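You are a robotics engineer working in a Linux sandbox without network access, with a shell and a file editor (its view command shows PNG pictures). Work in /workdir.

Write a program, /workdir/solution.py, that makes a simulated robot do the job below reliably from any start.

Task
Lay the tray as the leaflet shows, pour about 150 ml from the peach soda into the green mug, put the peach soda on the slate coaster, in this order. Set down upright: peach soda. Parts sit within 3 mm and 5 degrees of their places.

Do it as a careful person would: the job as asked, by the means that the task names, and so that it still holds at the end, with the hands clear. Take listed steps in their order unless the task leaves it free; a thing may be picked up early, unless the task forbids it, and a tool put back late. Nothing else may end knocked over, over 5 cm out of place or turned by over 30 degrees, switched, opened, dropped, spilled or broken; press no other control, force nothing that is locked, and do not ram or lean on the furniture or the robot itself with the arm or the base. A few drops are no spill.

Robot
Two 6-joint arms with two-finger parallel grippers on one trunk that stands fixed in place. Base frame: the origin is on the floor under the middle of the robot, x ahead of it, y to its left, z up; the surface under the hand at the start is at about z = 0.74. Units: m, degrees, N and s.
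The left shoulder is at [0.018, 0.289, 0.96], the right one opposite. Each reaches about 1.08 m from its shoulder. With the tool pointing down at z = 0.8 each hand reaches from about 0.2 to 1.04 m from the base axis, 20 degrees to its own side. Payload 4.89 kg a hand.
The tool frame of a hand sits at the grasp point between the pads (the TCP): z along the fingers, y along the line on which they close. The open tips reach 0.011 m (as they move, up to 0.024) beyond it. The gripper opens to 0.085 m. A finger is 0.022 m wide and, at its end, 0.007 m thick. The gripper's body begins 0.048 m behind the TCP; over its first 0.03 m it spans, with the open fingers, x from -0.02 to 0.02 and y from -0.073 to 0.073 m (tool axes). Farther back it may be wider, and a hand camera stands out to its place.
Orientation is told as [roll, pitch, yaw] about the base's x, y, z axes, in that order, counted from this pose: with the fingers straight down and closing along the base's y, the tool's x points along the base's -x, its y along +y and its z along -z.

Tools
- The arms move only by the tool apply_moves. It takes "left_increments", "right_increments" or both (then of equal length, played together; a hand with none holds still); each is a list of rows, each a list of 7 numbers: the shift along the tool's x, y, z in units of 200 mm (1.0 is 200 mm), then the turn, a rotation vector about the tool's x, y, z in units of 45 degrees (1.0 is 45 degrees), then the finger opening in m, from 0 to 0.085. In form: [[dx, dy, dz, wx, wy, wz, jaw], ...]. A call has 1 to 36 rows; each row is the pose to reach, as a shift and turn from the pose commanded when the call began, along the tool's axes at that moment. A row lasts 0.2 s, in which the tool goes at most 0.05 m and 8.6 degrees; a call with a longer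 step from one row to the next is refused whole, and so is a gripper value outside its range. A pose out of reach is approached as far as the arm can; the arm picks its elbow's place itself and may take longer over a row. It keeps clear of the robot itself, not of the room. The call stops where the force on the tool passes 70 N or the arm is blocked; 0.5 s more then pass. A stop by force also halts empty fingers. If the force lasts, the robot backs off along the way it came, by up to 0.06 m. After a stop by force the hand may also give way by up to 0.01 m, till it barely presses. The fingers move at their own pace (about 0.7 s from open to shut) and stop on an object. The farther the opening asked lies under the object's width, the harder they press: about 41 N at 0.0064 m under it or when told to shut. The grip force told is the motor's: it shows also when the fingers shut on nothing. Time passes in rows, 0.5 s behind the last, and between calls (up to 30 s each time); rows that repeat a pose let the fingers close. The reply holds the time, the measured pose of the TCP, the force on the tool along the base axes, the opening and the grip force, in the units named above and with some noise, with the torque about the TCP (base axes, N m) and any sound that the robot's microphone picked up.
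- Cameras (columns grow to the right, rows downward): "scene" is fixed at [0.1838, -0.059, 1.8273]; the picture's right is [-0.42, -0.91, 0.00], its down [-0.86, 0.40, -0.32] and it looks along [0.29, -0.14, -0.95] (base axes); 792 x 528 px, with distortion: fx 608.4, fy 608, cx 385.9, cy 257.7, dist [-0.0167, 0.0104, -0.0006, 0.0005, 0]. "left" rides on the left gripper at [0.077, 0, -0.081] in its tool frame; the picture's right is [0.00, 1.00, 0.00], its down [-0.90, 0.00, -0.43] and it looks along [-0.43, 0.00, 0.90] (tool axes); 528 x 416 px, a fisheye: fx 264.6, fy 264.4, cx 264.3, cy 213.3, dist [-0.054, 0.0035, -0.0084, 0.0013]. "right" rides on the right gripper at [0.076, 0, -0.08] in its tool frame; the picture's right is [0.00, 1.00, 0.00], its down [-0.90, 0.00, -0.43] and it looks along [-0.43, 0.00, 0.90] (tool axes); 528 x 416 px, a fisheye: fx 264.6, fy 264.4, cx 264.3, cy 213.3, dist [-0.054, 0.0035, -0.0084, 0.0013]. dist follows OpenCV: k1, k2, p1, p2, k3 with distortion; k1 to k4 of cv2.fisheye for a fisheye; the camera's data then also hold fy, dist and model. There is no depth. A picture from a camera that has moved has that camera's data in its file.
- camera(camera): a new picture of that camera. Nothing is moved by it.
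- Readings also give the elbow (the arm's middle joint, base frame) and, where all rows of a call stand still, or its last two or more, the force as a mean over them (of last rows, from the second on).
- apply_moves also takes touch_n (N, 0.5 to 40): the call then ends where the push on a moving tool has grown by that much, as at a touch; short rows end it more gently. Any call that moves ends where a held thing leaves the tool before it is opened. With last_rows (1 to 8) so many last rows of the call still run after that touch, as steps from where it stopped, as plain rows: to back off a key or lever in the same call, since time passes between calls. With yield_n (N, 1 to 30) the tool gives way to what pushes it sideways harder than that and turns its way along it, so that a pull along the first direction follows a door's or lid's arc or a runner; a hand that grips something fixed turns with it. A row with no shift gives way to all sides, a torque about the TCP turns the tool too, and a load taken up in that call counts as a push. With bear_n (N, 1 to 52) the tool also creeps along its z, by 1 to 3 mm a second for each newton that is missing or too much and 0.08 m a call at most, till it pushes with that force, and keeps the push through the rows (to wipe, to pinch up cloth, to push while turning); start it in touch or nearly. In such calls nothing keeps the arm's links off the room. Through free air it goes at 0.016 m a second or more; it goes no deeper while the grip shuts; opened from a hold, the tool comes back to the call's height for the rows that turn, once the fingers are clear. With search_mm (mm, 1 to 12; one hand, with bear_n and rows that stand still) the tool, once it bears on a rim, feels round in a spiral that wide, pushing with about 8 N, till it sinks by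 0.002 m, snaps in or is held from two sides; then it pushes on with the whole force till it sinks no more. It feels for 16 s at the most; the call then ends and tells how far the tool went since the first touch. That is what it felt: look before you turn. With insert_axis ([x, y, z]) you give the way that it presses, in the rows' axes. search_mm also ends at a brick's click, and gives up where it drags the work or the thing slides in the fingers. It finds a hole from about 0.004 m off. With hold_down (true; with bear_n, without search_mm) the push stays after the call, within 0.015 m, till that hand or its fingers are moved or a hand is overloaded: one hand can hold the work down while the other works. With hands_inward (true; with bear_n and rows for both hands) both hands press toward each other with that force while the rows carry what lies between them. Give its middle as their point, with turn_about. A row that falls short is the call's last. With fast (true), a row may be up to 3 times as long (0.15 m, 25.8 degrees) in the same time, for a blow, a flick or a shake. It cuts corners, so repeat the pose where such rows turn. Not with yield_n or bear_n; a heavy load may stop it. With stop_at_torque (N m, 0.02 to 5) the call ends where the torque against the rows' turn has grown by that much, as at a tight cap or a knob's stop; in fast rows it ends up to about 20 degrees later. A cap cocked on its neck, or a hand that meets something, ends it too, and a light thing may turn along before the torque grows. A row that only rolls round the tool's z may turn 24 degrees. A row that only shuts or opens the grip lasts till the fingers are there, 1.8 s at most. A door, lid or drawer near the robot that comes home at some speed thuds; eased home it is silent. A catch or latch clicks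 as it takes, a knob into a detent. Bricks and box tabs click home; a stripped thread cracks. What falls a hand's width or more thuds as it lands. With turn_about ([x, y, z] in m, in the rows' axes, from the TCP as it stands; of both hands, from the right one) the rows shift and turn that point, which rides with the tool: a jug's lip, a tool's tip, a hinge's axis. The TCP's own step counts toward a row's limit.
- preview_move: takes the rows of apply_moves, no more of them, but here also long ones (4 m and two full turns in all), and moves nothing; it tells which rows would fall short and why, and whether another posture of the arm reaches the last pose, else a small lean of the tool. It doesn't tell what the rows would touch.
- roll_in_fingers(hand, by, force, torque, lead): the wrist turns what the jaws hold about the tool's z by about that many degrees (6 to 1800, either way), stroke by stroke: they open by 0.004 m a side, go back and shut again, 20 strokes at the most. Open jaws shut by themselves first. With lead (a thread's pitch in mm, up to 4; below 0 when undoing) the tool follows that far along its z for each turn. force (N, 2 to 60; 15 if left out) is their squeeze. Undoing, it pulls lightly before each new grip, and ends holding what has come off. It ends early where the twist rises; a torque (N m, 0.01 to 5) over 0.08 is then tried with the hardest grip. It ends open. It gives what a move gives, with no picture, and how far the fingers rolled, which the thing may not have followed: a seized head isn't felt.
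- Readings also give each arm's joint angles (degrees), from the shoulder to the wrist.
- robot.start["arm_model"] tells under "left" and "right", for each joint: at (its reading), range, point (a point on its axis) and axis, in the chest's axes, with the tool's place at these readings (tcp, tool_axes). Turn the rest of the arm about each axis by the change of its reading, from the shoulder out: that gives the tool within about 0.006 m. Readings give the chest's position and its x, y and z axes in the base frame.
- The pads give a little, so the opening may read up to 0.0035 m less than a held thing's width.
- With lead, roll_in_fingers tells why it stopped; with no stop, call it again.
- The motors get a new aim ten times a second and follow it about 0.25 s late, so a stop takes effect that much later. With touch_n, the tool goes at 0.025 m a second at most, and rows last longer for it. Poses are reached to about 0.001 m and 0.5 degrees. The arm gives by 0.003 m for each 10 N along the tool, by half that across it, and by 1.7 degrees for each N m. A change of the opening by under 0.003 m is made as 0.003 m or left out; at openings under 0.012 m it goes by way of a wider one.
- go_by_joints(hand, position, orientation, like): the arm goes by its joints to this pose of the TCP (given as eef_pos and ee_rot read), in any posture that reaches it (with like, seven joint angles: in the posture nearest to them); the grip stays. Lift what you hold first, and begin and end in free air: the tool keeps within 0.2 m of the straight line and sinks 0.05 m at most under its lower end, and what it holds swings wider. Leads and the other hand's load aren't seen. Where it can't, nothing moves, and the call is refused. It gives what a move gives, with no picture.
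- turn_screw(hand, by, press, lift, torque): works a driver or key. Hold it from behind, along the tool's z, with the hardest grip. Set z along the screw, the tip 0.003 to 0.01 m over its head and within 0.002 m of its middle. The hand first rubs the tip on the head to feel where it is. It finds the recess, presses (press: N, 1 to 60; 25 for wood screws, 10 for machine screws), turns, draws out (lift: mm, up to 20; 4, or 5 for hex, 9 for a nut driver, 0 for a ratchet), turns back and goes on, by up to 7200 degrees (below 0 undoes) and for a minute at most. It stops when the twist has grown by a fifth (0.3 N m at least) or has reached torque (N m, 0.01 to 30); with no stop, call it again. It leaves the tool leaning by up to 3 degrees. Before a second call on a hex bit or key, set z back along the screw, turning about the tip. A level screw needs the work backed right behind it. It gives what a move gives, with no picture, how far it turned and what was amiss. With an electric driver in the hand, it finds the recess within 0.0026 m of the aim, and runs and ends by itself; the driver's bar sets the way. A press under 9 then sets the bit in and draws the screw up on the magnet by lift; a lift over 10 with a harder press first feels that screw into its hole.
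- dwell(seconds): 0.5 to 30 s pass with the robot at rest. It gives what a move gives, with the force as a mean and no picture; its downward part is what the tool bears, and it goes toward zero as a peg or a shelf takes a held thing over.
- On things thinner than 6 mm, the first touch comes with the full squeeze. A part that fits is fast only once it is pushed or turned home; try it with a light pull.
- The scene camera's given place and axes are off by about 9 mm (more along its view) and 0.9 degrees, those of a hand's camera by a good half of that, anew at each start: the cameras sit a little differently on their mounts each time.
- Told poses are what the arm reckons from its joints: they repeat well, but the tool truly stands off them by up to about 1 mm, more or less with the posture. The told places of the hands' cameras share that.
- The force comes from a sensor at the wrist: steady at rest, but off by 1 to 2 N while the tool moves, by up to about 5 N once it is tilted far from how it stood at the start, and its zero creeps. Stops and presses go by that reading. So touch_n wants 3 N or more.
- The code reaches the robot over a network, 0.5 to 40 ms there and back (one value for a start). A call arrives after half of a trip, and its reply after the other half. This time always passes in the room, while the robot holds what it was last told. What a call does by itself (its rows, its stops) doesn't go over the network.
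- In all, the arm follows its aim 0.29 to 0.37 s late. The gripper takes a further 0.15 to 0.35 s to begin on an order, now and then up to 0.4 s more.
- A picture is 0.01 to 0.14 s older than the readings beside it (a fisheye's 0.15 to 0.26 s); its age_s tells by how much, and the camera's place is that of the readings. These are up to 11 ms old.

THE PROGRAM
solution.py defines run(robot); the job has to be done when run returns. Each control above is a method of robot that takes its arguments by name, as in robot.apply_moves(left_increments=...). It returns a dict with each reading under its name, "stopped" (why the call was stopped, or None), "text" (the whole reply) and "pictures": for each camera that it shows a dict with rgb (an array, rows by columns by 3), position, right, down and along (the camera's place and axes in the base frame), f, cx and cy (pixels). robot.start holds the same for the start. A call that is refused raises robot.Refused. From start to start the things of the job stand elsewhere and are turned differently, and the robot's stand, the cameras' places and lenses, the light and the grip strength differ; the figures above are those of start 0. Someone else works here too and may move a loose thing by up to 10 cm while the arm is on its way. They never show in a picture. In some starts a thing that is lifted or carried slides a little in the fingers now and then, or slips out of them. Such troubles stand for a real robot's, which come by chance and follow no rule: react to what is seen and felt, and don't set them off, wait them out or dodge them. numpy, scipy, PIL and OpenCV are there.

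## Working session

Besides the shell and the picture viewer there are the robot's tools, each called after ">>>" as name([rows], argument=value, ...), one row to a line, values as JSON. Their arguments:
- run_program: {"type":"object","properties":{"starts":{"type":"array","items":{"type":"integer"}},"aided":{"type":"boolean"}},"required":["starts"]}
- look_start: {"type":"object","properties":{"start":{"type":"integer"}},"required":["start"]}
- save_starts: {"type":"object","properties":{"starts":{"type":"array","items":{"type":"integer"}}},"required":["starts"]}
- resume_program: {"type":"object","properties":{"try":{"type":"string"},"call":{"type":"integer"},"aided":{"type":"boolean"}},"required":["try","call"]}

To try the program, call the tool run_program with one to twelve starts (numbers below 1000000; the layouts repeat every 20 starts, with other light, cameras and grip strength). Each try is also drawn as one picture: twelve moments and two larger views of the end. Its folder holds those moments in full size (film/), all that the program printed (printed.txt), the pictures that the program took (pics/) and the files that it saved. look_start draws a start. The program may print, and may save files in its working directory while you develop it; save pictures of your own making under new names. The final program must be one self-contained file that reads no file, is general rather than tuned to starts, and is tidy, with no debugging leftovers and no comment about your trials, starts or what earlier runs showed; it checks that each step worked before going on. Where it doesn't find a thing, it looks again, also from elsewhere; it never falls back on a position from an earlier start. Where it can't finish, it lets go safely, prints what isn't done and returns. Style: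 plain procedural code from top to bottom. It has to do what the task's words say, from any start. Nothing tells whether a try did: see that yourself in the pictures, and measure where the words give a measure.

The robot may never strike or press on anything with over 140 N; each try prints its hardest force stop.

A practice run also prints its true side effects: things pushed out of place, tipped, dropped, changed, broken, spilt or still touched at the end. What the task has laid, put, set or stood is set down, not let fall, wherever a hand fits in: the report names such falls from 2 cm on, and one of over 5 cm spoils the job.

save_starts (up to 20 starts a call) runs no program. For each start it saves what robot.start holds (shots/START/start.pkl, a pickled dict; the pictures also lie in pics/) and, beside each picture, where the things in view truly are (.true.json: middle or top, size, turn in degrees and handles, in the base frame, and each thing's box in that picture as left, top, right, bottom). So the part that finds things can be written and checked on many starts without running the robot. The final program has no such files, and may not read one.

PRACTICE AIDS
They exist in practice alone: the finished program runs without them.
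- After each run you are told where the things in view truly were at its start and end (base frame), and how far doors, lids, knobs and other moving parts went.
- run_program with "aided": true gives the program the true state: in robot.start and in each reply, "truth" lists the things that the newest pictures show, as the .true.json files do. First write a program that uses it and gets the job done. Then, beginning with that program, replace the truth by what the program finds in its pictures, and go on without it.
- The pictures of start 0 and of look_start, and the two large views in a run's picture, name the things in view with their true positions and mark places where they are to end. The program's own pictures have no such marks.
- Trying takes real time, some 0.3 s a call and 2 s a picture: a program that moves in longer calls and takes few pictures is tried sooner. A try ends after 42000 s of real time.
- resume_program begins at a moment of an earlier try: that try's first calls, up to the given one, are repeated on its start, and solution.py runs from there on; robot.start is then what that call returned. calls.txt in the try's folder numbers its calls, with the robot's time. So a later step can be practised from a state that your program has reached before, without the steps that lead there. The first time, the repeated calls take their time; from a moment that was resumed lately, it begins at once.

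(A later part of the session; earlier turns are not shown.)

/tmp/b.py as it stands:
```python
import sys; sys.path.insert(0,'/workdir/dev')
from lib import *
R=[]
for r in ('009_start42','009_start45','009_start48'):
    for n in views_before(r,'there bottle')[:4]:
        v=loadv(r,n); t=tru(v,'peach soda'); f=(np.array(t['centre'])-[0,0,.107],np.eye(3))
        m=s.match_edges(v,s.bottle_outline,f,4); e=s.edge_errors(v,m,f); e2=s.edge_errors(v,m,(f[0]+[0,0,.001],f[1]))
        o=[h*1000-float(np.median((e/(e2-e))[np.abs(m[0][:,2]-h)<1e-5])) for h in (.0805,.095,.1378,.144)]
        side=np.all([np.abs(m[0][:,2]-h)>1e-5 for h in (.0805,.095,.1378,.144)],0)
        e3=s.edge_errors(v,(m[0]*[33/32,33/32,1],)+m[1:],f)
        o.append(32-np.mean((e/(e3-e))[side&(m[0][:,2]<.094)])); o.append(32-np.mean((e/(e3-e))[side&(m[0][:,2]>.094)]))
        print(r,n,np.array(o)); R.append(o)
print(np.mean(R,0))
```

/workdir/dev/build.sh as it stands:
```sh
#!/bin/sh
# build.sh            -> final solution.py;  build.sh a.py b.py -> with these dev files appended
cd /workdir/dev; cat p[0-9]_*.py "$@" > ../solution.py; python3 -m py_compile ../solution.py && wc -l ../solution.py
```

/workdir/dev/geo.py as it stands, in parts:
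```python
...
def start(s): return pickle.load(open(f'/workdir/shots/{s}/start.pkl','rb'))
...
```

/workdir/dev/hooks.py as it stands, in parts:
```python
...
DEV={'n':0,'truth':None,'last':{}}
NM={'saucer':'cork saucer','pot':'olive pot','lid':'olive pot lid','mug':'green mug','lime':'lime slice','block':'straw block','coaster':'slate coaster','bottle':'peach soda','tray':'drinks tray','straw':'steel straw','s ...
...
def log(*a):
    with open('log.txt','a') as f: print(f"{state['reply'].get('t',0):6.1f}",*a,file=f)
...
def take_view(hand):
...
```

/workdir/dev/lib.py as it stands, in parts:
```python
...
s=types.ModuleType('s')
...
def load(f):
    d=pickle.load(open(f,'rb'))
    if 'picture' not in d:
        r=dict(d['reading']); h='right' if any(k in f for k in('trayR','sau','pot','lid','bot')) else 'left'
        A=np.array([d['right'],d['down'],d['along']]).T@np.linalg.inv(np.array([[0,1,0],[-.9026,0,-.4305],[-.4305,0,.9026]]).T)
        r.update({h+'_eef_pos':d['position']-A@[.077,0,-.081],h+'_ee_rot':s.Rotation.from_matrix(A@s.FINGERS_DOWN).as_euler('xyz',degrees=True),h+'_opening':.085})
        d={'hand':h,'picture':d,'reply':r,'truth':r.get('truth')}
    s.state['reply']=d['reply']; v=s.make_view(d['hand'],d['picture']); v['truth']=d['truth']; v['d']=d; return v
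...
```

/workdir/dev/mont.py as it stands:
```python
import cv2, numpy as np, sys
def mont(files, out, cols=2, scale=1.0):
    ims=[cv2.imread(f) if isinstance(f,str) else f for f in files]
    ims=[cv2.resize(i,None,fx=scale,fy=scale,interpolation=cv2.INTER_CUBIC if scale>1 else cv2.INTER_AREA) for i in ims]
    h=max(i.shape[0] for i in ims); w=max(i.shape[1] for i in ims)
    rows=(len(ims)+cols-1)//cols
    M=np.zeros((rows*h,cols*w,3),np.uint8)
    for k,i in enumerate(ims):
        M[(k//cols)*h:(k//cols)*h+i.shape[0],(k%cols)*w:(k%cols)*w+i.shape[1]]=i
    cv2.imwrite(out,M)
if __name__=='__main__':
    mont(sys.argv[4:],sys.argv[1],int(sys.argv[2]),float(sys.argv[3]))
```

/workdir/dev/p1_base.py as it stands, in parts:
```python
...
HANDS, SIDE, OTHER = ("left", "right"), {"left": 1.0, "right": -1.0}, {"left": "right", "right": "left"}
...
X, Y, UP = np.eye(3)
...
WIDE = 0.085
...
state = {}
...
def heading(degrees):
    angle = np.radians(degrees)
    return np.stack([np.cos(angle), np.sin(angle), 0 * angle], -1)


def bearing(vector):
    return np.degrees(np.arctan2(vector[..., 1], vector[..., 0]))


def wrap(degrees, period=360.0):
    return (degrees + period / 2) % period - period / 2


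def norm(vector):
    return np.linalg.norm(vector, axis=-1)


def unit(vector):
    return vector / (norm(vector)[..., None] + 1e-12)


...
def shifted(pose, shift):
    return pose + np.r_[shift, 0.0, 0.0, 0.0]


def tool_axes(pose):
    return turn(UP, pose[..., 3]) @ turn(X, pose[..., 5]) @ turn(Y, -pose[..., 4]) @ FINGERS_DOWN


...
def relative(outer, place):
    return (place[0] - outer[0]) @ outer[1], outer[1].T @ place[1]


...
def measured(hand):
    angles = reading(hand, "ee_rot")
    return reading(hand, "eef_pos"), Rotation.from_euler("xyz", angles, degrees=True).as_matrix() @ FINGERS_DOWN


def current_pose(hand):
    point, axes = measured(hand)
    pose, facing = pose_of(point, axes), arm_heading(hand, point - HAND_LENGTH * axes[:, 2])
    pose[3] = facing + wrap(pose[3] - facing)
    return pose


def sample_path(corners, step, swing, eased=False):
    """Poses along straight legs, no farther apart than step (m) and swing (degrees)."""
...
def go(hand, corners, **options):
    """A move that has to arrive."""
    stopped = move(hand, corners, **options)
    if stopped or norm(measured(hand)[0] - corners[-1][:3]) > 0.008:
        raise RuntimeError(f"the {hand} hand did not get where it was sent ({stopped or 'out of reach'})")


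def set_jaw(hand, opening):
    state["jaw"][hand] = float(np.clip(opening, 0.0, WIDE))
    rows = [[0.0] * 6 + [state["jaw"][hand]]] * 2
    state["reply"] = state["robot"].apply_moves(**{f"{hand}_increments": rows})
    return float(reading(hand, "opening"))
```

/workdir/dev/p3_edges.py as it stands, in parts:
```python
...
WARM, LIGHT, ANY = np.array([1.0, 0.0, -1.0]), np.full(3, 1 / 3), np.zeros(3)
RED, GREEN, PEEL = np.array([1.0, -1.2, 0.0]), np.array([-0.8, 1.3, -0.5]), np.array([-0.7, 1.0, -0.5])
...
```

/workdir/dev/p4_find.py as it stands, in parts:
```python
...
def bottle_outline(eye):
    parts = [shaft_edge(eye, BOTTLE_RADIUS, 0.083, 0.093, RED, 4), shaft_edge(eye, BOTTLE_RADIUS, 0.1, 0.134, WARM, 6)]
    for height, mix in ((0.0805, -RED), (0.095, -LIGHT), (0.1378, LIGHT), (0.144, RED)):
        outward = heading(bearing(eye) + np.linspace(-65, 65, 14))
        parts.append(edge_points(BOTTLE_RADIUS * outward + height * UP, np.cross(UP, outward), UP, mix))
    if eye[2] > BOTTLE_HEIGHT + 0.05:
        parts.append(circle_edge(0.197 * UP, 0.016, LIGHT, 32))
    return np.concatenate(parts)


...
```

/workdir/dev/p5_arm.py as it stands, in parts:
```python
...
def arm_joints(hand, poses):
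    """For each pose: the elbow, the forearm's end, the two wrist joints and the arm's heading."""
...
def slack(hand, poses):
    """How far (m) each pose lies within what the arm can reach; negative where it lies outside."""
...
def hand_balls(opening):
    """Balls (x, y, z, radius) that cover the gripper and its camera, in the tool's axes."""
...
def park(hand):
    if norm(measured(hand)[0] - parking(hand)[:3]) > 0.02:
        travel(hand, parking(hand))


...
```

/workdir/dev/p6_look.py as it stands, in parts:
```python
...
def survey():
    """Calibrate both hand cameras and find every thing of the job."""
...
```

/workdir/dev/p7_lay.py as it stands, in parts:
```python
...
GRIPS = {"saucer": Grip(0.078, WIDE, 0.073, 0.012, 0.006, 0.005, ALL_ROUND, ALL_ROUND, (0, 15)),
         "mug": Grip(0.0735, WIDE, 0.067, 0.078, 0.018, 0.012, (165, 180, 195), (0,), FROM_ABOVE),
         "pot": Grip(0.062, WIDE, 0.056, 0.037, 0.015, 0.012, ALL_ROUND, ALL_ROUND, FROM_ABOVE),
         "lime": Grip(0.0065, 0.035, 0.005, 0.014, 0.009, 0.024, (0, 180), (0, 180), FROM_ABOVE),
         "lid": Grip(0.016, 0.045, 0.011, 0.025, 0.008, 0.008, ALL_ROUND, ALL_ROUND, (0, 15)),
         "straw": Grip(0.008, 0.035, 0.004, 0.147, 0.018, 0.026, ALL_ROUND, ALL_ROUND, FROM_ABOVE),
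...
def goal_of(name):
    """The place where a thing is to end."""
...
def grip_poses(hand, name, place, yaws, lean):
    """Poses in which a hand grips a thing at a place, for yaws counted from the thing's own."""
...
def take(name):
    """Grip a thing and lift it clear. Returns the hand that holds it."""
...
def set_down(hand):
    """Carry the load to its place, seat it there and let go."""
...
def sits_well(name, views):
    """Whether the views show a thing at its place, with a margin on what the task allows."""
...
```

View /workdir/runs/009_start46/film.png

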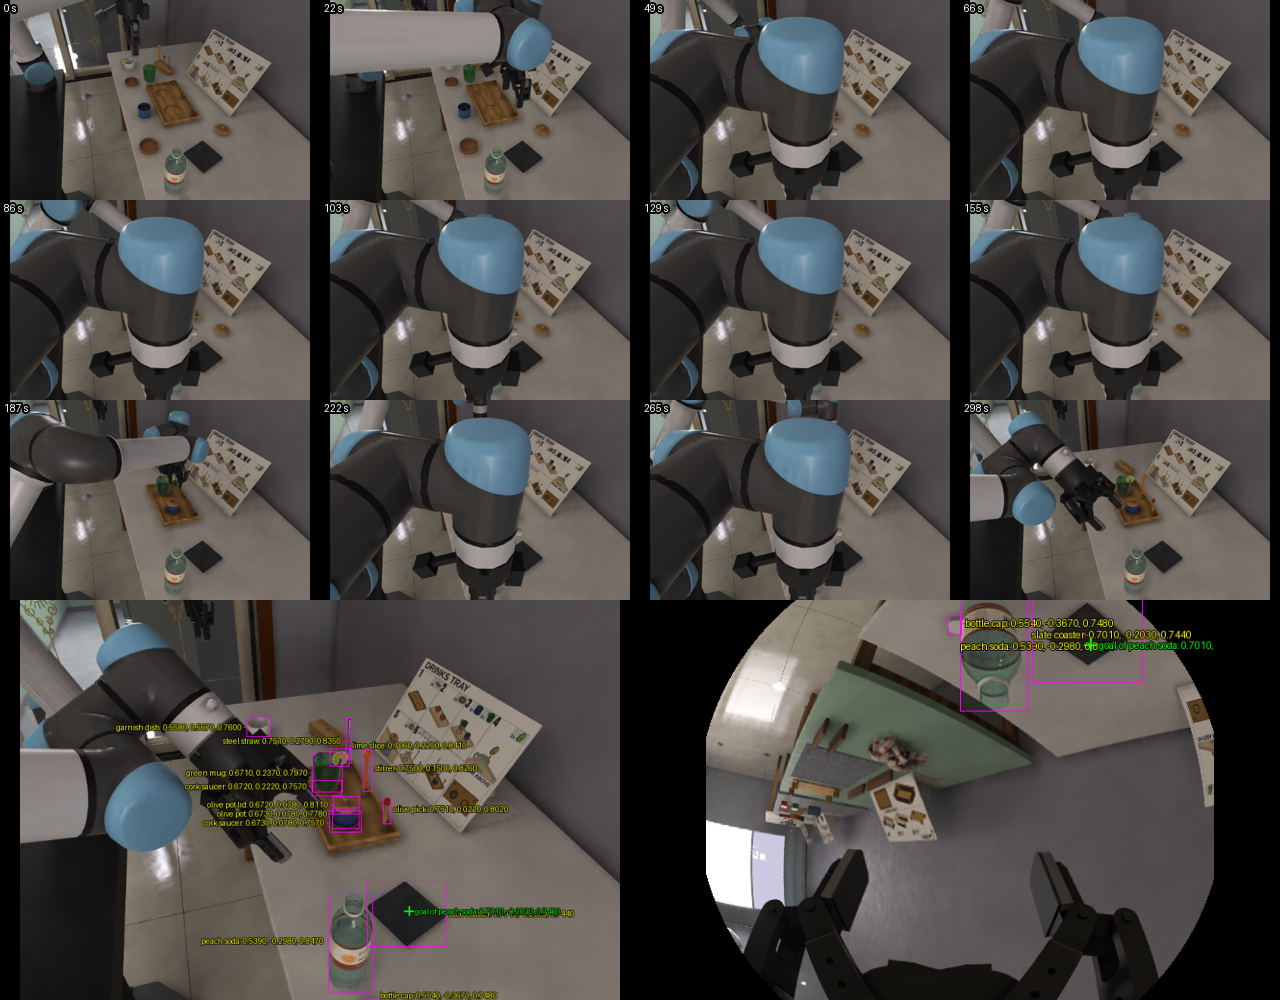

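```bash
cd /workdir/dev; python3 - <<'EOF'
t=open('p4_find.py').read()
t=t.replace("((0.0805, -RED), (0.095, -LIGHT), (0.1378, LIGHT), (0.144, RED))","((0.0816, -RED), (0.0963, -LIGHT), (0.138, LIGHT), (0.1433, RED))").replace("0.083, 0.093, RED","0.084, 0.094, RED")
open('p4_find.py','w').write(t)
EOF
cat > x7.py <<'EOF'
def tru(n):
    L=[t for t in state['reply'].get('truth') or [] if t['name']==NM[n] and 'centre' in t]
    return (L[0]['centre'],L[0]['tilt']) if L else None
def wait(s): state['reply']=state['robot'].dwell(seconds=s)
def comb(hand,name,src,dst,gap,step):
    g=GRIPS[name]; yaw=DEV['yaw']
    p=grip_poses(hand,name,goal_of(name),[yaw],0)[0]; p[3]=yaw+wrap(bearing(dst-src)+90-yaw,180)
    state['jaw'][hand]=.045
    go(hand,[shifted(p,.04*UP+src)]); go(hand,[shifted(p,src)],step=.02,rest=1); set_jaw(hand,g.width+gap)
    go(hand,[shifted(p,dst)],step=step,rest=4); set_jaw(hand,.045); go(hand,[shifted(p,.05*UP)],rest=2)
def run(robot):
    state.clear()
    state.update(robot=robot, reply=robot.start, things={}, load={}, taken=set(), laid=set(),
                 jaw=dict.fromkeys(HANDS, WIDE), mount={hand: np.zeros(6) for hand in HANDS})
    x=[t for t in robot.start['truth'] if t['name']=='peach soda'][0]['centre']
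    if abs(x[1]+.298)<.003:
        rng=np.random.default_rng(0); out=[]; hand='right'; park('left'); park(hand); st=current_pose(hand)
        while len(out)<1500:
            goal=np.array([rng.uniform(.25,.95),rng.uniform(-.7,.3),rng.uniform(.78,1.15),rng.uniform(-150,170),rng.choice([30,45,55,65,65]),0])
            P=sample_path([st,goal],.04,7.5)
            if len(P)>36 or slack(hand,P).min()<-.02: continue
            rows=[]
            for p in P:
                a,b=relative(measured(hand),(p[:3],tool_axes(p))); rows.append([*map(float,a/.2),*map(float,Rotation.from_matrix(b).as_rotvec(degrees=True)/45),.085])
            try: r=robot.preview_move(right_increments=rows); out.append((P,r['text'] if isinstance(r,dict) else r))
            except robot.Refused as e: out.append((P,'REFUSED '+str(e)))
            if len(out)==1: log(r)
        pickle.dump(out,open('prev.pkl','wb')); return
    survey(); rng=np.random.default_rng(1)
    for name,n in(('stirrer',10),('straw',3),('pick',3)):
        hand=take(name); set_down(hand); sits_well(name,[take_view(hand)]); log('RES first',name,tru(name)); DEV['yaw']=current_pose(hand)[3]
        h=GRIPS[name].height
        for rep in range(n):
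            if tru(name)[1]<2:
                comb(hand,name,np.zeros(3),heading(rng.uniform(0,360))*(h*.055+.003),.008,.002)
                sits_well(name,[take_view(hand)]); log('RES   tipped',tru(name))
            pt,ax=state['things'][name]; d=(pt+h*ax[:,2]-goal_of(name)[0])*[1,1,0]
            comb(hand,name,d,np.zeros(3),.004,.001)
            sits_well(name,[take_view(hand)]); log('RES combed',tru(name))
EOF
./build.sh hooks.py x7.py
```

```text
1410 ../solution.py
```

>>> run_program(starts=[41,46,47], aided=true)

```text
start 41: the program ran to its end; ended at 404 s after 242 calls; force stops 0; side effects: none; picture: runs/012_start41/film.png
truly, at the start (base frame, m): cork saucer middle [0.432, 0.07, 0.748], turned -115.0 degrees; cork saucer middle [0.701, -0.287, 0.748], turned -147.0 degrees; green mug middle [0.544, 0.219, 0.784], turned 95.0 degrees; lime slice middle [0.612, 0.369, 0.78], turned -2.0 degrees; olive pot middle [0.464, -0.138, 0.765], turned 138.0 degrees; olive pot lid middle [0.565, -0.297, 0.756], turned -97.0 degrees; steel straw middle [0.667, 0.171, 0.826], turned -110.0 degrees; stirrer middle [0.7, 0.265, 0.816], turned -110.0 degrees; olive pick middle [0.683, 0.218, 0.792], turned -110.0 degrees; peach soda middle [0.536, -0.417, 0.847], turned -114.0 degrees; slate coaster top [0.71, -0.457, 0.748], turned -108.0 degrees; straw block middle [0.683, 0.218, 0.758], turned -110.0 degrees; garnish dish middle [0.647, 0.368, 0.76], turned -92.0 degrees; drinks tray middle [0.64, -0.05, 0.76], turned -90.0 degrees
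truly, at the end (base frame, m): cork saucer middle [0.432, 0.07, 0.748], turned -115.0 degrees; cork saucer middle [0.701, -0.287, 0.748], turned -147.0 degrees; green mug middle [0.544, 0.219, 0.784], turned 95.0 degrees; olive pot middle [0.464, -0.138, 0.765], turned 138.0 degrees; olive pot lid middle [0.565, -0.297, 0.756], turned -97.0 degrees; steel straw middle [0.702, 0.075, 0.835], turned -121.0 degrees; stirrer middle [0.701, -0.05, 0.825], turned 164.0 degrees; olive pick middle [0.701, -0.182, 0.802], turned -136.0 degrees; peach soda middle [0.536, -0.417, 0.847], turned -114.0 degrees; slate coaster top [0.71, -0.457, 0.748], turned -108.0 degrees; drinks tray middle [0.64, -0.05, 0.76], turned -90.0 degrees; leaflet middle [0.888, -0.093, 0.873], turned -89.0 degrees; slate coaster middle [0.71, -0.457, 0.744], turned -108.0 degrees; bottle cap middle [0.485, -0.534, 0.748], turned -159.0 degrees; straw block middle [0.683, 0.218, 0.758], turned -110.0 degrees

start 46: the program ran to its end; ended at 40 s after 1502 calls; force stops 0; side effects: none; picture: runs/012_start46/film.png
truly, at the start (base frame, m): cork saucer middle [0.533, 0.384, 0.748], turned -84.0 degrees; cork saucer middle [0.506, -0.097, 0.748], turned -86.0 degrees; green mug middle [0.644, 0.397, 0.784], turned 79.0 degrees; lime slice middle [0.523, 0.56, 0.78], turned 10.0 degrees; olive pot middle [0.538, 0.101, 0.765], turned -59.0 degrees; olive pot lid middle [0.845, -0.1, 0.756], turned 136.0 degrees; steel straw middle [0.776, 0.425, 0.826], turned -71.0 degrees; stirrer middle [0.744, 0.52, 0.816], turned -71.0 degrees; olive pick middle [0.76, 0.472, 0.792], turned -71.0 degrees; peach soda middle [0.539, -0.298, 0.847], turned 42.0 degrees; slate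 coaster top [0.701, -0.203, 0.748], turned 20.0 degrees
truly, at the end (base frame, m): cork saucer middle [0.533, 0.384, 0.748], turned -84.0 degrees; cork saucer middle [0.506, -0.097, 0.748], turned -86.0 degrees; green mug middle [0.644, 0.397, 0.784], turned 79.0 degrees; lime slice middle [0.523, 0.56, 0.78], turned 10.0 degrees; olive pot middle [0.538, 0.101, 0.765], turned -59.0 degrees; olive pot lid middle [0.845, -0.1, 0.756], turned 136.0 degrees; steel straw middle [0.776, 0.425, 0.826], turned -71.0 degrees; stirrer middle [0.744, 0.52, 0.816], turned -71.0 degrees; olive pick middle [0.76, 0.472, 0.792], turned -71.0 degrees; peach soda middle [0.539, -0.298, 0.847], turned 42.0 degrees; slate coaster top [0.701, -0.203, 0.748], turned 20.0 degrees; garnish dish middle [0.558, 0.567, 0.76], turned -80.0 degrees; bottle cap middle [0.554, -0.367, 0.748], turned -150.0 degrees

start 47: the program ran to its end; ended at 370 s after 232 calls; force stops 0; side effects: none; picture: runs/012_start47/film.png
truly, at the start (base frame, m): cork saucer middle [0.379, 0.067, 0.748], turned -130.0 degrees; cork saucer middle [0.376, -0.352, 0.748], turned 126.0 degrees; green mug middle [0.537, 0.301, 0.784], turned -119.0 degrees; lime slice middle [0.334, 0.265, 0.78], turned 2.0 degrees; olive pot middle [0.369, -0.125, 0.765], turned -107.0 degrees; olive pot lid middle [0.491, -0.319, 0.756], turned 75.0 degrees; steel straw middle [0.64, 0.19, 0.826], turned -90.0 degrees; stirrer middle [0.64, 0.29, 0.816], turned -90.0 degrees; olive pick middle [0.64, 0.24, 0.792], turned -90.0 degrees; peach soda middle [0.446, -0.522, 0.847], turned -134.0 degrees; slate coaster top [0.68, -0.431, 0.748], turned -95.0 degrees; drinks tray middle [0.54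, -0.05, 0.76], turned -90.0 degrees
truly, at the end (base frame, m): cork saucer middle [0.379, 0.067, 0.748], turned -130.0 degrees; cork saucer middle [0.376, -0.352, 0.748], turned 126.0 degrees; green mug middle [0.537, 0.301, 0.784], turned -119.0 degrees; lime slice middle [0.334, 0.265, 0.78], turned 2.0 degrees; olive pot middle [0.369, -0.125, 0.765], turned -107.0 degrees; olive pot lid middle [0.491, -0.319, 0.756], turned 75.0 degrees; steel straw middle [0.601, 0.08, 0.835], turned -90.0 degrees; stirrer middle [0.601, -0.046, 0.826], turned 169.0 degrees; olive pick middle [0.599, -0.179, 0.802], turned -122.0 degrees; peach soda middle [0.446, -0.522, 0.847], turned -134.0 degrees; slate coaster top [0.68, -0.431, 0.748], turned -95.0 degrees; drinks tray middle [0.54, -0.05, 0.76], turned -90.0 degrees; leaflet middle [0.833, 0.012, 0.873], turned -76.0 degrees; slate coaster middle [0.68, -0.431, 0.744], turned -95.0 degrees; bottle cap middle [0.452, -0.62, 0.748], turned 166.0 degrees; straw block middle [0.64, 0.24, 0.758], turned -90.0 degrees
```

```bash
cd /workdir/runs; for s in 41 47; do echo == $s; grep -E 'RES|!!.*move' 012_start$s/log.txt | sed -E 's/ *[0-9.]+ RES +//; s/, 0.8[0-9]+\]//' | tr '\n' ';'; echo; done; grep -v route 012_start46/log.txt | cut -c1-600; cd ../dev; cat > /tmp/c.py <<'EOF'
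import sys,re,collections; sys.path.insert(0,'/workdir/dev')
from lib import *
D=pickle.load(open('/workdir/runs/012_start46/prev.pkl','rb'))
c=collections.Counter(re.sub(r'[-\d.]+(, [-\d.]+)*','N',t)[:170] for P,t in D)
for k,n in c.most_common(12): print(n,k)
print([t for P,t in D if 'body' in t][:2])
EOF
python3 /tmp/c.py
```

```text
== 41
first stirrer ([0.702, -0.049, 1);tipped ([0.698, -0.053, 4);combed ([0.702, -0.05, 0);tipped ([0.704, -0.051, 3);combed ([0.699, -0.053, 3);combed ([0.702, -0.048, 2);combed ([0.702, -0.049, 2);combed ([0.702, -0.049, 2);combed ([0.702, -0.051, 1);tipped ([0.703, -0.048, 3);combed ([0.701, -0.05, 0);tipped ([0.704, -0.052, 3);combed ([0.7, -0.05, 0);tipped ([0.7, -0.047, 3);combed ([0.701, -0.052, 2);combed ([0.701, -0.049, 1);first straw ([0.705, 0.079, 4);combed ([0.7, 0.08, 0);tipped ([0.697, 0.081, 4);combed ([0.701, 0.079, 0);tipped ([0.703, 0.076, 4);combed ([0.702, 0.075, 4);first pick ([0.7, -0.18, 1);tipped ([0.7, -0.18, 1);combed ([0.701, -0.181, 1);tipped ([0.699, -0.18, 2);combed ([0.701, -0.182, 2);combed ([0.701, -0.182, 2);
== 47
first stirrer ([0.6, -0.05, 0);tipped ([0.598, -0.05, 3);combed ([0.602, -0.053, 3);combed ([0.601, -0.048, 2);combed ([0.603, -0.053, 4);combed ([0.599, -0.053, 4);combed ([0.601, -0.049, 0);tipped ([0.604, -0.052, 4);combed ([0.599, -0.052, 2);combed ([0.601, -0.05, 0);tipped ([0.604, -0.047, 4);combed ([0.6, -0.051, 0);tipped ([0.605, -0.05, 4);combed ([0.6, -0.05, 0);tipped ([0.601, -0.046, 4);combed ([0.601, -0.046, 4);first straw ([0.602, 0.077, 3);combed ([0.602, 0.077, 3);combed ([0.602, 0.077, 3);combed ([0.6, 0.08, 1);first pick ([0.601, -0.18, 0);tipped ([0.599, -0.179, 3);combed ([0.602, -0.18, 0);tipped ([0.601, -0.182, 3);combed ([0.601, -0.18, 1);tipped ([0.599, -0.179, 3);combed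 ([0.599, -0.179, 3);
   5.4 {'stopped': None, 'text': 'every row is in reach', 'every row is in reach': '', 'truth': [{'name': 'cork saucer', 'centre': [0.533, 0.384, 0.748], 'size': [0.078, 0.078, 0.016], 'yaw': -84.0, 'tilt': 0, 'foot_top_z': [0.74, 0.756]}, {'name': 'cork saucer', 'centre': [0.506, -0.097, 0.748], 'size': [0.078, 0.078, 0.016], 'yaw': -86.0, 'tilt': 0, 'foot_top_z': [0.74, 0.756]}, {'name': 'green mug', 'centre': [0.644, 0.397, 0.784], 'size': [0.109, 0.074, 0.088], 'yaw': 79.0, 'tilt': 0, 'foot_top_z': [0.74, 0.828]}, {'name': 'lime slice', 'centre': [0.523, 0.56, 0.78], 'size': [0.048, 0.007,
1428 every row is in reach
46 right hand would fall short: row N (row N: the arm would meet the robot's body; short by N m and N degrees; no clear posture reaches the last pose from here; it does with
10 right hand would fall short: row N (row N: joint N at its end (N is at the shoulder); short by N m and N degrees; another posture of the arm reaches the last pose)
6 right hand would fall short: row N (row N: joint N at its end (N is at the shoulder); short by N m and N degrees; no clear posture reaches the last pose from here; it doe
6 right hand would fall short: row N (row N: the arm would meet the robot's body; short by N m and N degrees; another posture of the arm reaches the last pose)
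1 right hand would fall short: row N (row N: joint N at its end (N is at the shoulder); short by N m and N degrees; no clear posture reaches the last pose from here)
1 right hand would fall short: row N (row N: the arm would meet the other arm; short by N m and N degrees; no clear posture reaches the last pose from here; it does with th
1 right hand would fall short: row N (row N: the arm is stretched; short by N m and N degrees; no clear posture reaches the last pose from here; it does with the tool turne
1 right hand would fall short: row N (row N: the arm is stretched; short by N m and N degrees; another posture of the arm reaches the last pose)
["right hand would fall short: row 17, 18 (row 17: the arm would meet the robot's body; short by 0.01 m and 1.0 degrees; no clear posture reaches the last pose from here; it does with the tool turned by [10.0, 6.0, 10.0] degrees about the base axes)", "right hand would fall short: row 19, 20 (row 19: the arm would meet the robot's body; short by 0.006 m and 1.0 degrees; no clear posture reaches the last pose from here; it does with the tool turned by [-2.0, 11.0, -10.0] degrees about the base axes)"]
```

```bash
cd /workdir/dev; cat > /tmp/c.py <<'EOF'
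import sys,re,collections; sys.path.insert(0,'/workdir/dev')
from lib import *
D=pickle.load(open('/workdir/runs/012_start46/prev.pkl','rb'))
ok=[];bad=[];why=[]
for P,t in D:
    m=re.search(r'\(row (\d+): ([^;]*)',t)
    if not m: ok+=list(P)
    else:
        k=int(m.group(1)); ok+=list(P[:max(k-2,0)]); bad.append(P[k-1]); why.append(m.group(2)[:30])
ok=np.array(ok);bad=np.array(bad)
def feats(P):
    el,end,kn,wr,fa=s.arm_joints('right',P); left=s.heading(fa+90); f=s.unit(end-el); link=s.unit(wr-kn); al=s.tool_axes(P)[:,:,2]
    q4=np.degrees(np.arctan2((np.cross(f,link)*left).sum(1),(f*link).sum(1))); q5=np.degrees(np.arcsin((al*left).sum(1)))
    B=s.hand_balls(.085); C=P[:,None,:3]+B[:,:3]@s.tool_axes(P).transpose(0,2,1)
    tt=np.clip(((C-el[:,None])*f[:,None]).sum(2),0,s.FOREARM); d=s.norm(C-el[:,None]-tt[...,None]*f[:,None])-B[:,3]
    return np.c_[q4,q5,P[:,3]-fa,d.min(1)*1000,d.argmin(1),s.slack('right',P)*1000,wr*1000,kn*1000]
Fb,Fo=feats(bad),feats(ok)
np.set_printoptions(precision=0)
for p,f,w in zip(bad,Fb,why):
    if f[5]>-5: print(p[:5]*[1000,1000,1000,1,1],f,w)
print(feats(np.array([[.4737,-.2177,1.102,-50.6,65,0]])))
print(np.percentile(Fo[:,3],[0,.1,1,2,5,10]))
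EOF
python3 /tmp/c.py
```

```text
[ 581.  151. 1124.  -35.   61.] [ -11.  -61.  -88.   66.   13.   26.  406.  272. 1240.  347.  192. 1234.] the arm would meet the robot's
[551. 217. 972. -14.  62.] [ -63.  -57.  -71.   66.   13.   40.  345.  269. 1086.  298.  197. 1036.] the arm would meet the robot's
[472.  62. 877. -33.  61.] [-49. -61. -90.  68.  13.  20. 295. 178. 994. 240.  94. 993.] the arm would meet the robot's
[ 611.   77. 1146.  -37.   61.] [ -19.  -61.  -85.   64.   13.   28.  441.  204. 1263.  375.  131. 1247.] the arm would meet the robot's
[684.  -5. 828. -36.  61.] [-75. -58. -75.  64.  13.  36. 513. 120. 944. 443.  63. 902.] the arm would meet the robot's
[ 880. -252.  930.  -52.   65.] [ -73.  -57.  -68.   65.   13.   38.  745.  -80. 1033.  670. -102.  971.] the arm would meet the robot's
[ 928. -636. 1061.  -77.   65.] [ -54.  -57.  -67.   66.   13.   40.  878. -422. 1163.  802. -410. 1100.] the arm would meet the robot's
[ 913. -335.  938.  -58.   65.] [ -69.  -58.  -69.   65.   13.   37.  798. -149. 1041.  721. -163.  980.] the arm would meet the robot's
[424. 208. 783. 164.  45.] [   0.   35.  126.  148.   16.   28.  589.  161.  954.  521.  108. 1005.] joint 6 at its end (1 is at th
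[ 571.   67. 1115.  -24.   65.] [ -56.  -61.  -74.   60.   13.   28.  371.  157. 1218.  316.   91. 1167.] the arm would meet the robot's
[ 689.  248. 1124.  -15.   65.] [ -45.  -56.  -66.   68.   13.   28.  477.  305. 1227.  430.  247. 1161.] the arm would meet the robot's
[ 727. -423. 1091.  -74.   65.] [ -47.  -63.  -81.   57.   13.   20.  665. -213. 1194.  572. -224. 1161.] the arm would meet the robot's
[ 454. -263.  993.  -54.   59.] [ -53.  -59.  -86.   68.   13.   28.  332.  -95. 1117.  248. -147. 1104.] the arm would meet the robot's
[ 518. -605.  907.  -90.   65.] [ -93.  -62.  -78.   58.   13.   23.  519. -386. 1009.  430. -366.  968.] the arm would meet the robot's
[647. 295. 999. -15.  65.] [ -49.  -59.  -71.   63.   13.   33.  435.  353. 1101.  389.  286. 1043.] the arm would meet the robot's
[ 509. -197.  816.  -50.   65.] [-81. -65. -87.  58.  13.  15. 370. -28. 918. 290. -86. 906.] the arm would meet the robot's
[517.  90. 836. -22.  65.] [-84. -62. -77.  58.  13.  24. 314. 172. 938. 262.  98. 894.] the arm would meet the robot's
[ 751. -517.  888.  -78.   60.] [ -71.  -57.  -76.   66.   13.   38.  709. -312. 1009.  617. -308.  971.] the arm would meet the robot's
[ 479. -521.  985.  -89.   60.] [ -56.  -60.  -85.   66.   13.   30.  475. -311. 1104.  376. -305. 1091.] the arm would meet the robot's
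[ 477. -603.  989.  -96.   60.] [ -63.  -59.  -82.   65.   13.   32.  499. -394. 1109.  405. -370. 1085.] the arm would meet the robot's
[ 521. -382.  828.  -74.   60.] [ -77.  -59.  -88.   69.   13.   32.  462. -182.  950.  365. -206.  943.] the arm would meet the robot's
[ 670.   30. 1099.  -36.   61.] [ -38.  -59.  -78.   64.   13.   33.  500.  155. 1217.  430.   93. 1183.] the arm would meet the robot's
[442. 224. 929. -33.  65.] [  -6.  -63.  -99.   73.   14.   -0.  258.  345. 1032.  220.  258. 1064.] the arm would meet the other a
[517.  89. 979. -20.  61.] [ -68.  -57.  -74.   65.   13.   38.  318.  161. 1095.  265.   89. 1051.] the arm would meet the robot's
[ 344.   42. 1115.  161.   53.] [  37.   36.  133.  148.   16.    5.  526.  -22. 1261.  461.  -56. 1328.] joint 6 at its end (1 is at th
[ 849. -588.  887.  -89.   60.] [ -46.  -60.  -83.   65.   13.   31.  847. -378. 1007.  750. -367.  985.] the arm would meet the robot's
[ 418. -569. 1022.  -93.   65.] [ -62.  -64.  -83.   57.   13.   18.  429. -350. 1124.  334. -333. 1098.] the arm would meet the robot's
[ 781. -349. 1029.  -66.   59.] [ -50.  -57.  -77.   67.   13.   40.  696. -160. 1154.  605. -178. 1118.] the arm would meet the robot's
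[ 509. -448. 1019.  -82.   60.] [ -42.  -60.  -88.   68.   13.   30.  480. -241. 1140.  381. -251. 1135.] the arm would meet the robot's
[ 466. -634.  984.  -96.   65.] [ -81.  -62.  -78.   58.   13.   23.  487. -416. 1086.  401. -388. 1045.] the arm would meet the robot's
[369. 242. 905. 163.  63.] [  27.   48.  123.  153.   16.   13.  574.  178. 1016.  521.  134. 1088.] joint 6 at its end (1 is at th
[ 596.   38. 1060.  167.   30.] [  31.   17.  144.  138.   16.   10.  714.   11. 1269.  632.  -25. 1311.] joint 6 at its end (1 is at th
[ 891. -130. 1008.  -50.   65.] [ -49.  -61.  -74.   60.   13.   28.  749.   38. 1110.  671.    3. 1060.] the arm would meet the robot's
[459. 247. 870. 161.  29.] [  -3.   25.  119.  143.   16.   60.  569.  209. 1082.  497.  145. 1108.] joint 6 at its end (1 is at th
[ 928. -265. 1098.  -58.   65.] [ -42.  -60.  -73.   61.   13.   30.  811.  -80. 1200.  730. -101. 1146.] the arm would meet the robot's
[ 435. -402.  996.  -70.   65.] [ -59.  -65.  -86.   58.   13.   16.  359. -196. 1099.  264. -223. 1083.] the arm would meet the robot's
[ 854. -159. 1080.  -47.   65.] [ -55.  -59.  -70.   63.   13.   34.  705.    2. 1182.  630.  -30. 1124.] the arm would meet the robot's
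[ 479. -475.  782.  -80.   65.] [-104.  -64.  -84.   57.   13.   16.  442. -259.  884.  345. -266.  864.] the arm would meet the robot's
[338. 171. 876. 167.  30.] [ -13.   25.  123.  143.   16.   52.  456.  142. 1085.  387.   77. 1115.] joint 6 at its end (1 is at th
[ 573. -279.  957.  -64.   59.] [ -51.  -59.  -87.   69.   13.   33.  482.  -92. 1081.  391. -132. 1074.] the arm would meet the robot's
[615.  37. 851. -26.  65.] [-89. -59. -72.  62.  13.  32. 418. 134. 953. 360.  75. 897.] the arm would meet the robot's
[ 924. -250. 1137.  -55.   65.] [ -41.  -59.  -71.   63.   13.   34.  798.  -71. 1239.  720.  -94. 1181.] the arm would meet the robot's
[ 712. -647. 1119.  -92.   65.] [ -45.  -63.  -79.   57.   13.   21.  718. -428. 1221.  627. -408. 1184.] the arm would meet the robot's
[ 459. -341.  922.  -55.   65.] [ -97.  -62.  -78.   58.   13.   23.  334. -161. 1024.  250. -196.  983.] the arm would meet the robot's
[ 423. -407.  895.  -74.   60.] [ -71.  -60.  -88.   69.   13.   23.  365. -207. 1018.  268. -231. 1011.] the arm would meet the robot's
[ 327. -682.  939. -116.   61.] [ -73.  -61.  -84.   64.   13.   27.  421. -492. 1055.  339. -439. 1036.] the arm would meet the robot's
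[ 685. -223. 1117.  -61.   59.] [ -27.  -59.  -85.   68.   13.   34.  585.  -41. 1241.  495.  -81. 1227.] the arm would meet the robot's
[ 791. -225. 1108.  -62.   60.] [ -27.  -59.  -83.   65.   13.   32.  693.  -40. 1229.  602.  -74. 1208.] the arm would meet the robot's
[ 668. -439. 1026.  -81.   60.] [ -41.  -60.  -86.   67.   13.   31.  633. -232. 1147.  535. -241. 1135.] the arm would meet the robot's
[ 767. -337.  989.  -72.   60.] [ -40.  -59.  -85.   67.   13.   33.  702. -138. 1112.  606. -160. 1096.] the arm would meet the robot's
[ 779. -666. 1055.  -91.   60.] [ -45.  -58.  -77.   65.   13.   36.  782. -456. 1175.  691. -434. 1139.] the arm would meet the robot's
[ 508. -300. 1079.  -52.   65.] [ -64.  -62.  -77.   58.   13.   23.  374. -126. 1181.  292. -164. 1139.] the arm would meet the robot's
[ 507.  -62. 1012.  164.   30.] [  13.   16.  146.  138.   16.    6.  623.  -95. 1222.  538. -123. 1265.] joint 6 at its end (1 is at th
[841. -30. 955. -42.  65.] [ -57.  -60.  -73.   61.   13.   29.  677.  116. 1058.  605.   71. 1005.] the arm would meet the robot's
[567. 169. 854. -14.  65.] [-87. -58. -69.  65.  13.  37. 354. 223. 956. 308. 159. 895.] the arm would meet the robot's
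[ 734. -258. 1022.  -57.   60.] [ -56.  -57.  -76.   67.   13.   40.  620.  -84. 1145.  533. -114. 1107.] the arm would meet the robot's
[ 880. -143. 1089.  -61.   61.] [ -12.  -60.  -84.   64.   13.   28.  776.   41. 1206.  686.    1. 1189.] the arm would meet the robot's
[681. -26. 913. -47.  61.] [ -46.  -61.  -85.   65.   13.   28.  536.  128. 1030.  459.   66. 1015.] the arm would meet the robot's
[ 638. -397.  979.  -79.   60.] [ -42.  -60.  -89.   69.   13.   30.  598. -191. 1100.  500. -208. 1096.] the arm would meet the robot's
[[ -35.  -65.  -87.   59.   13.   15.  334.  -48. 1204.  255. -108. 1195.]]
[ 64.  71.  81.  88.  99. 110.]
```

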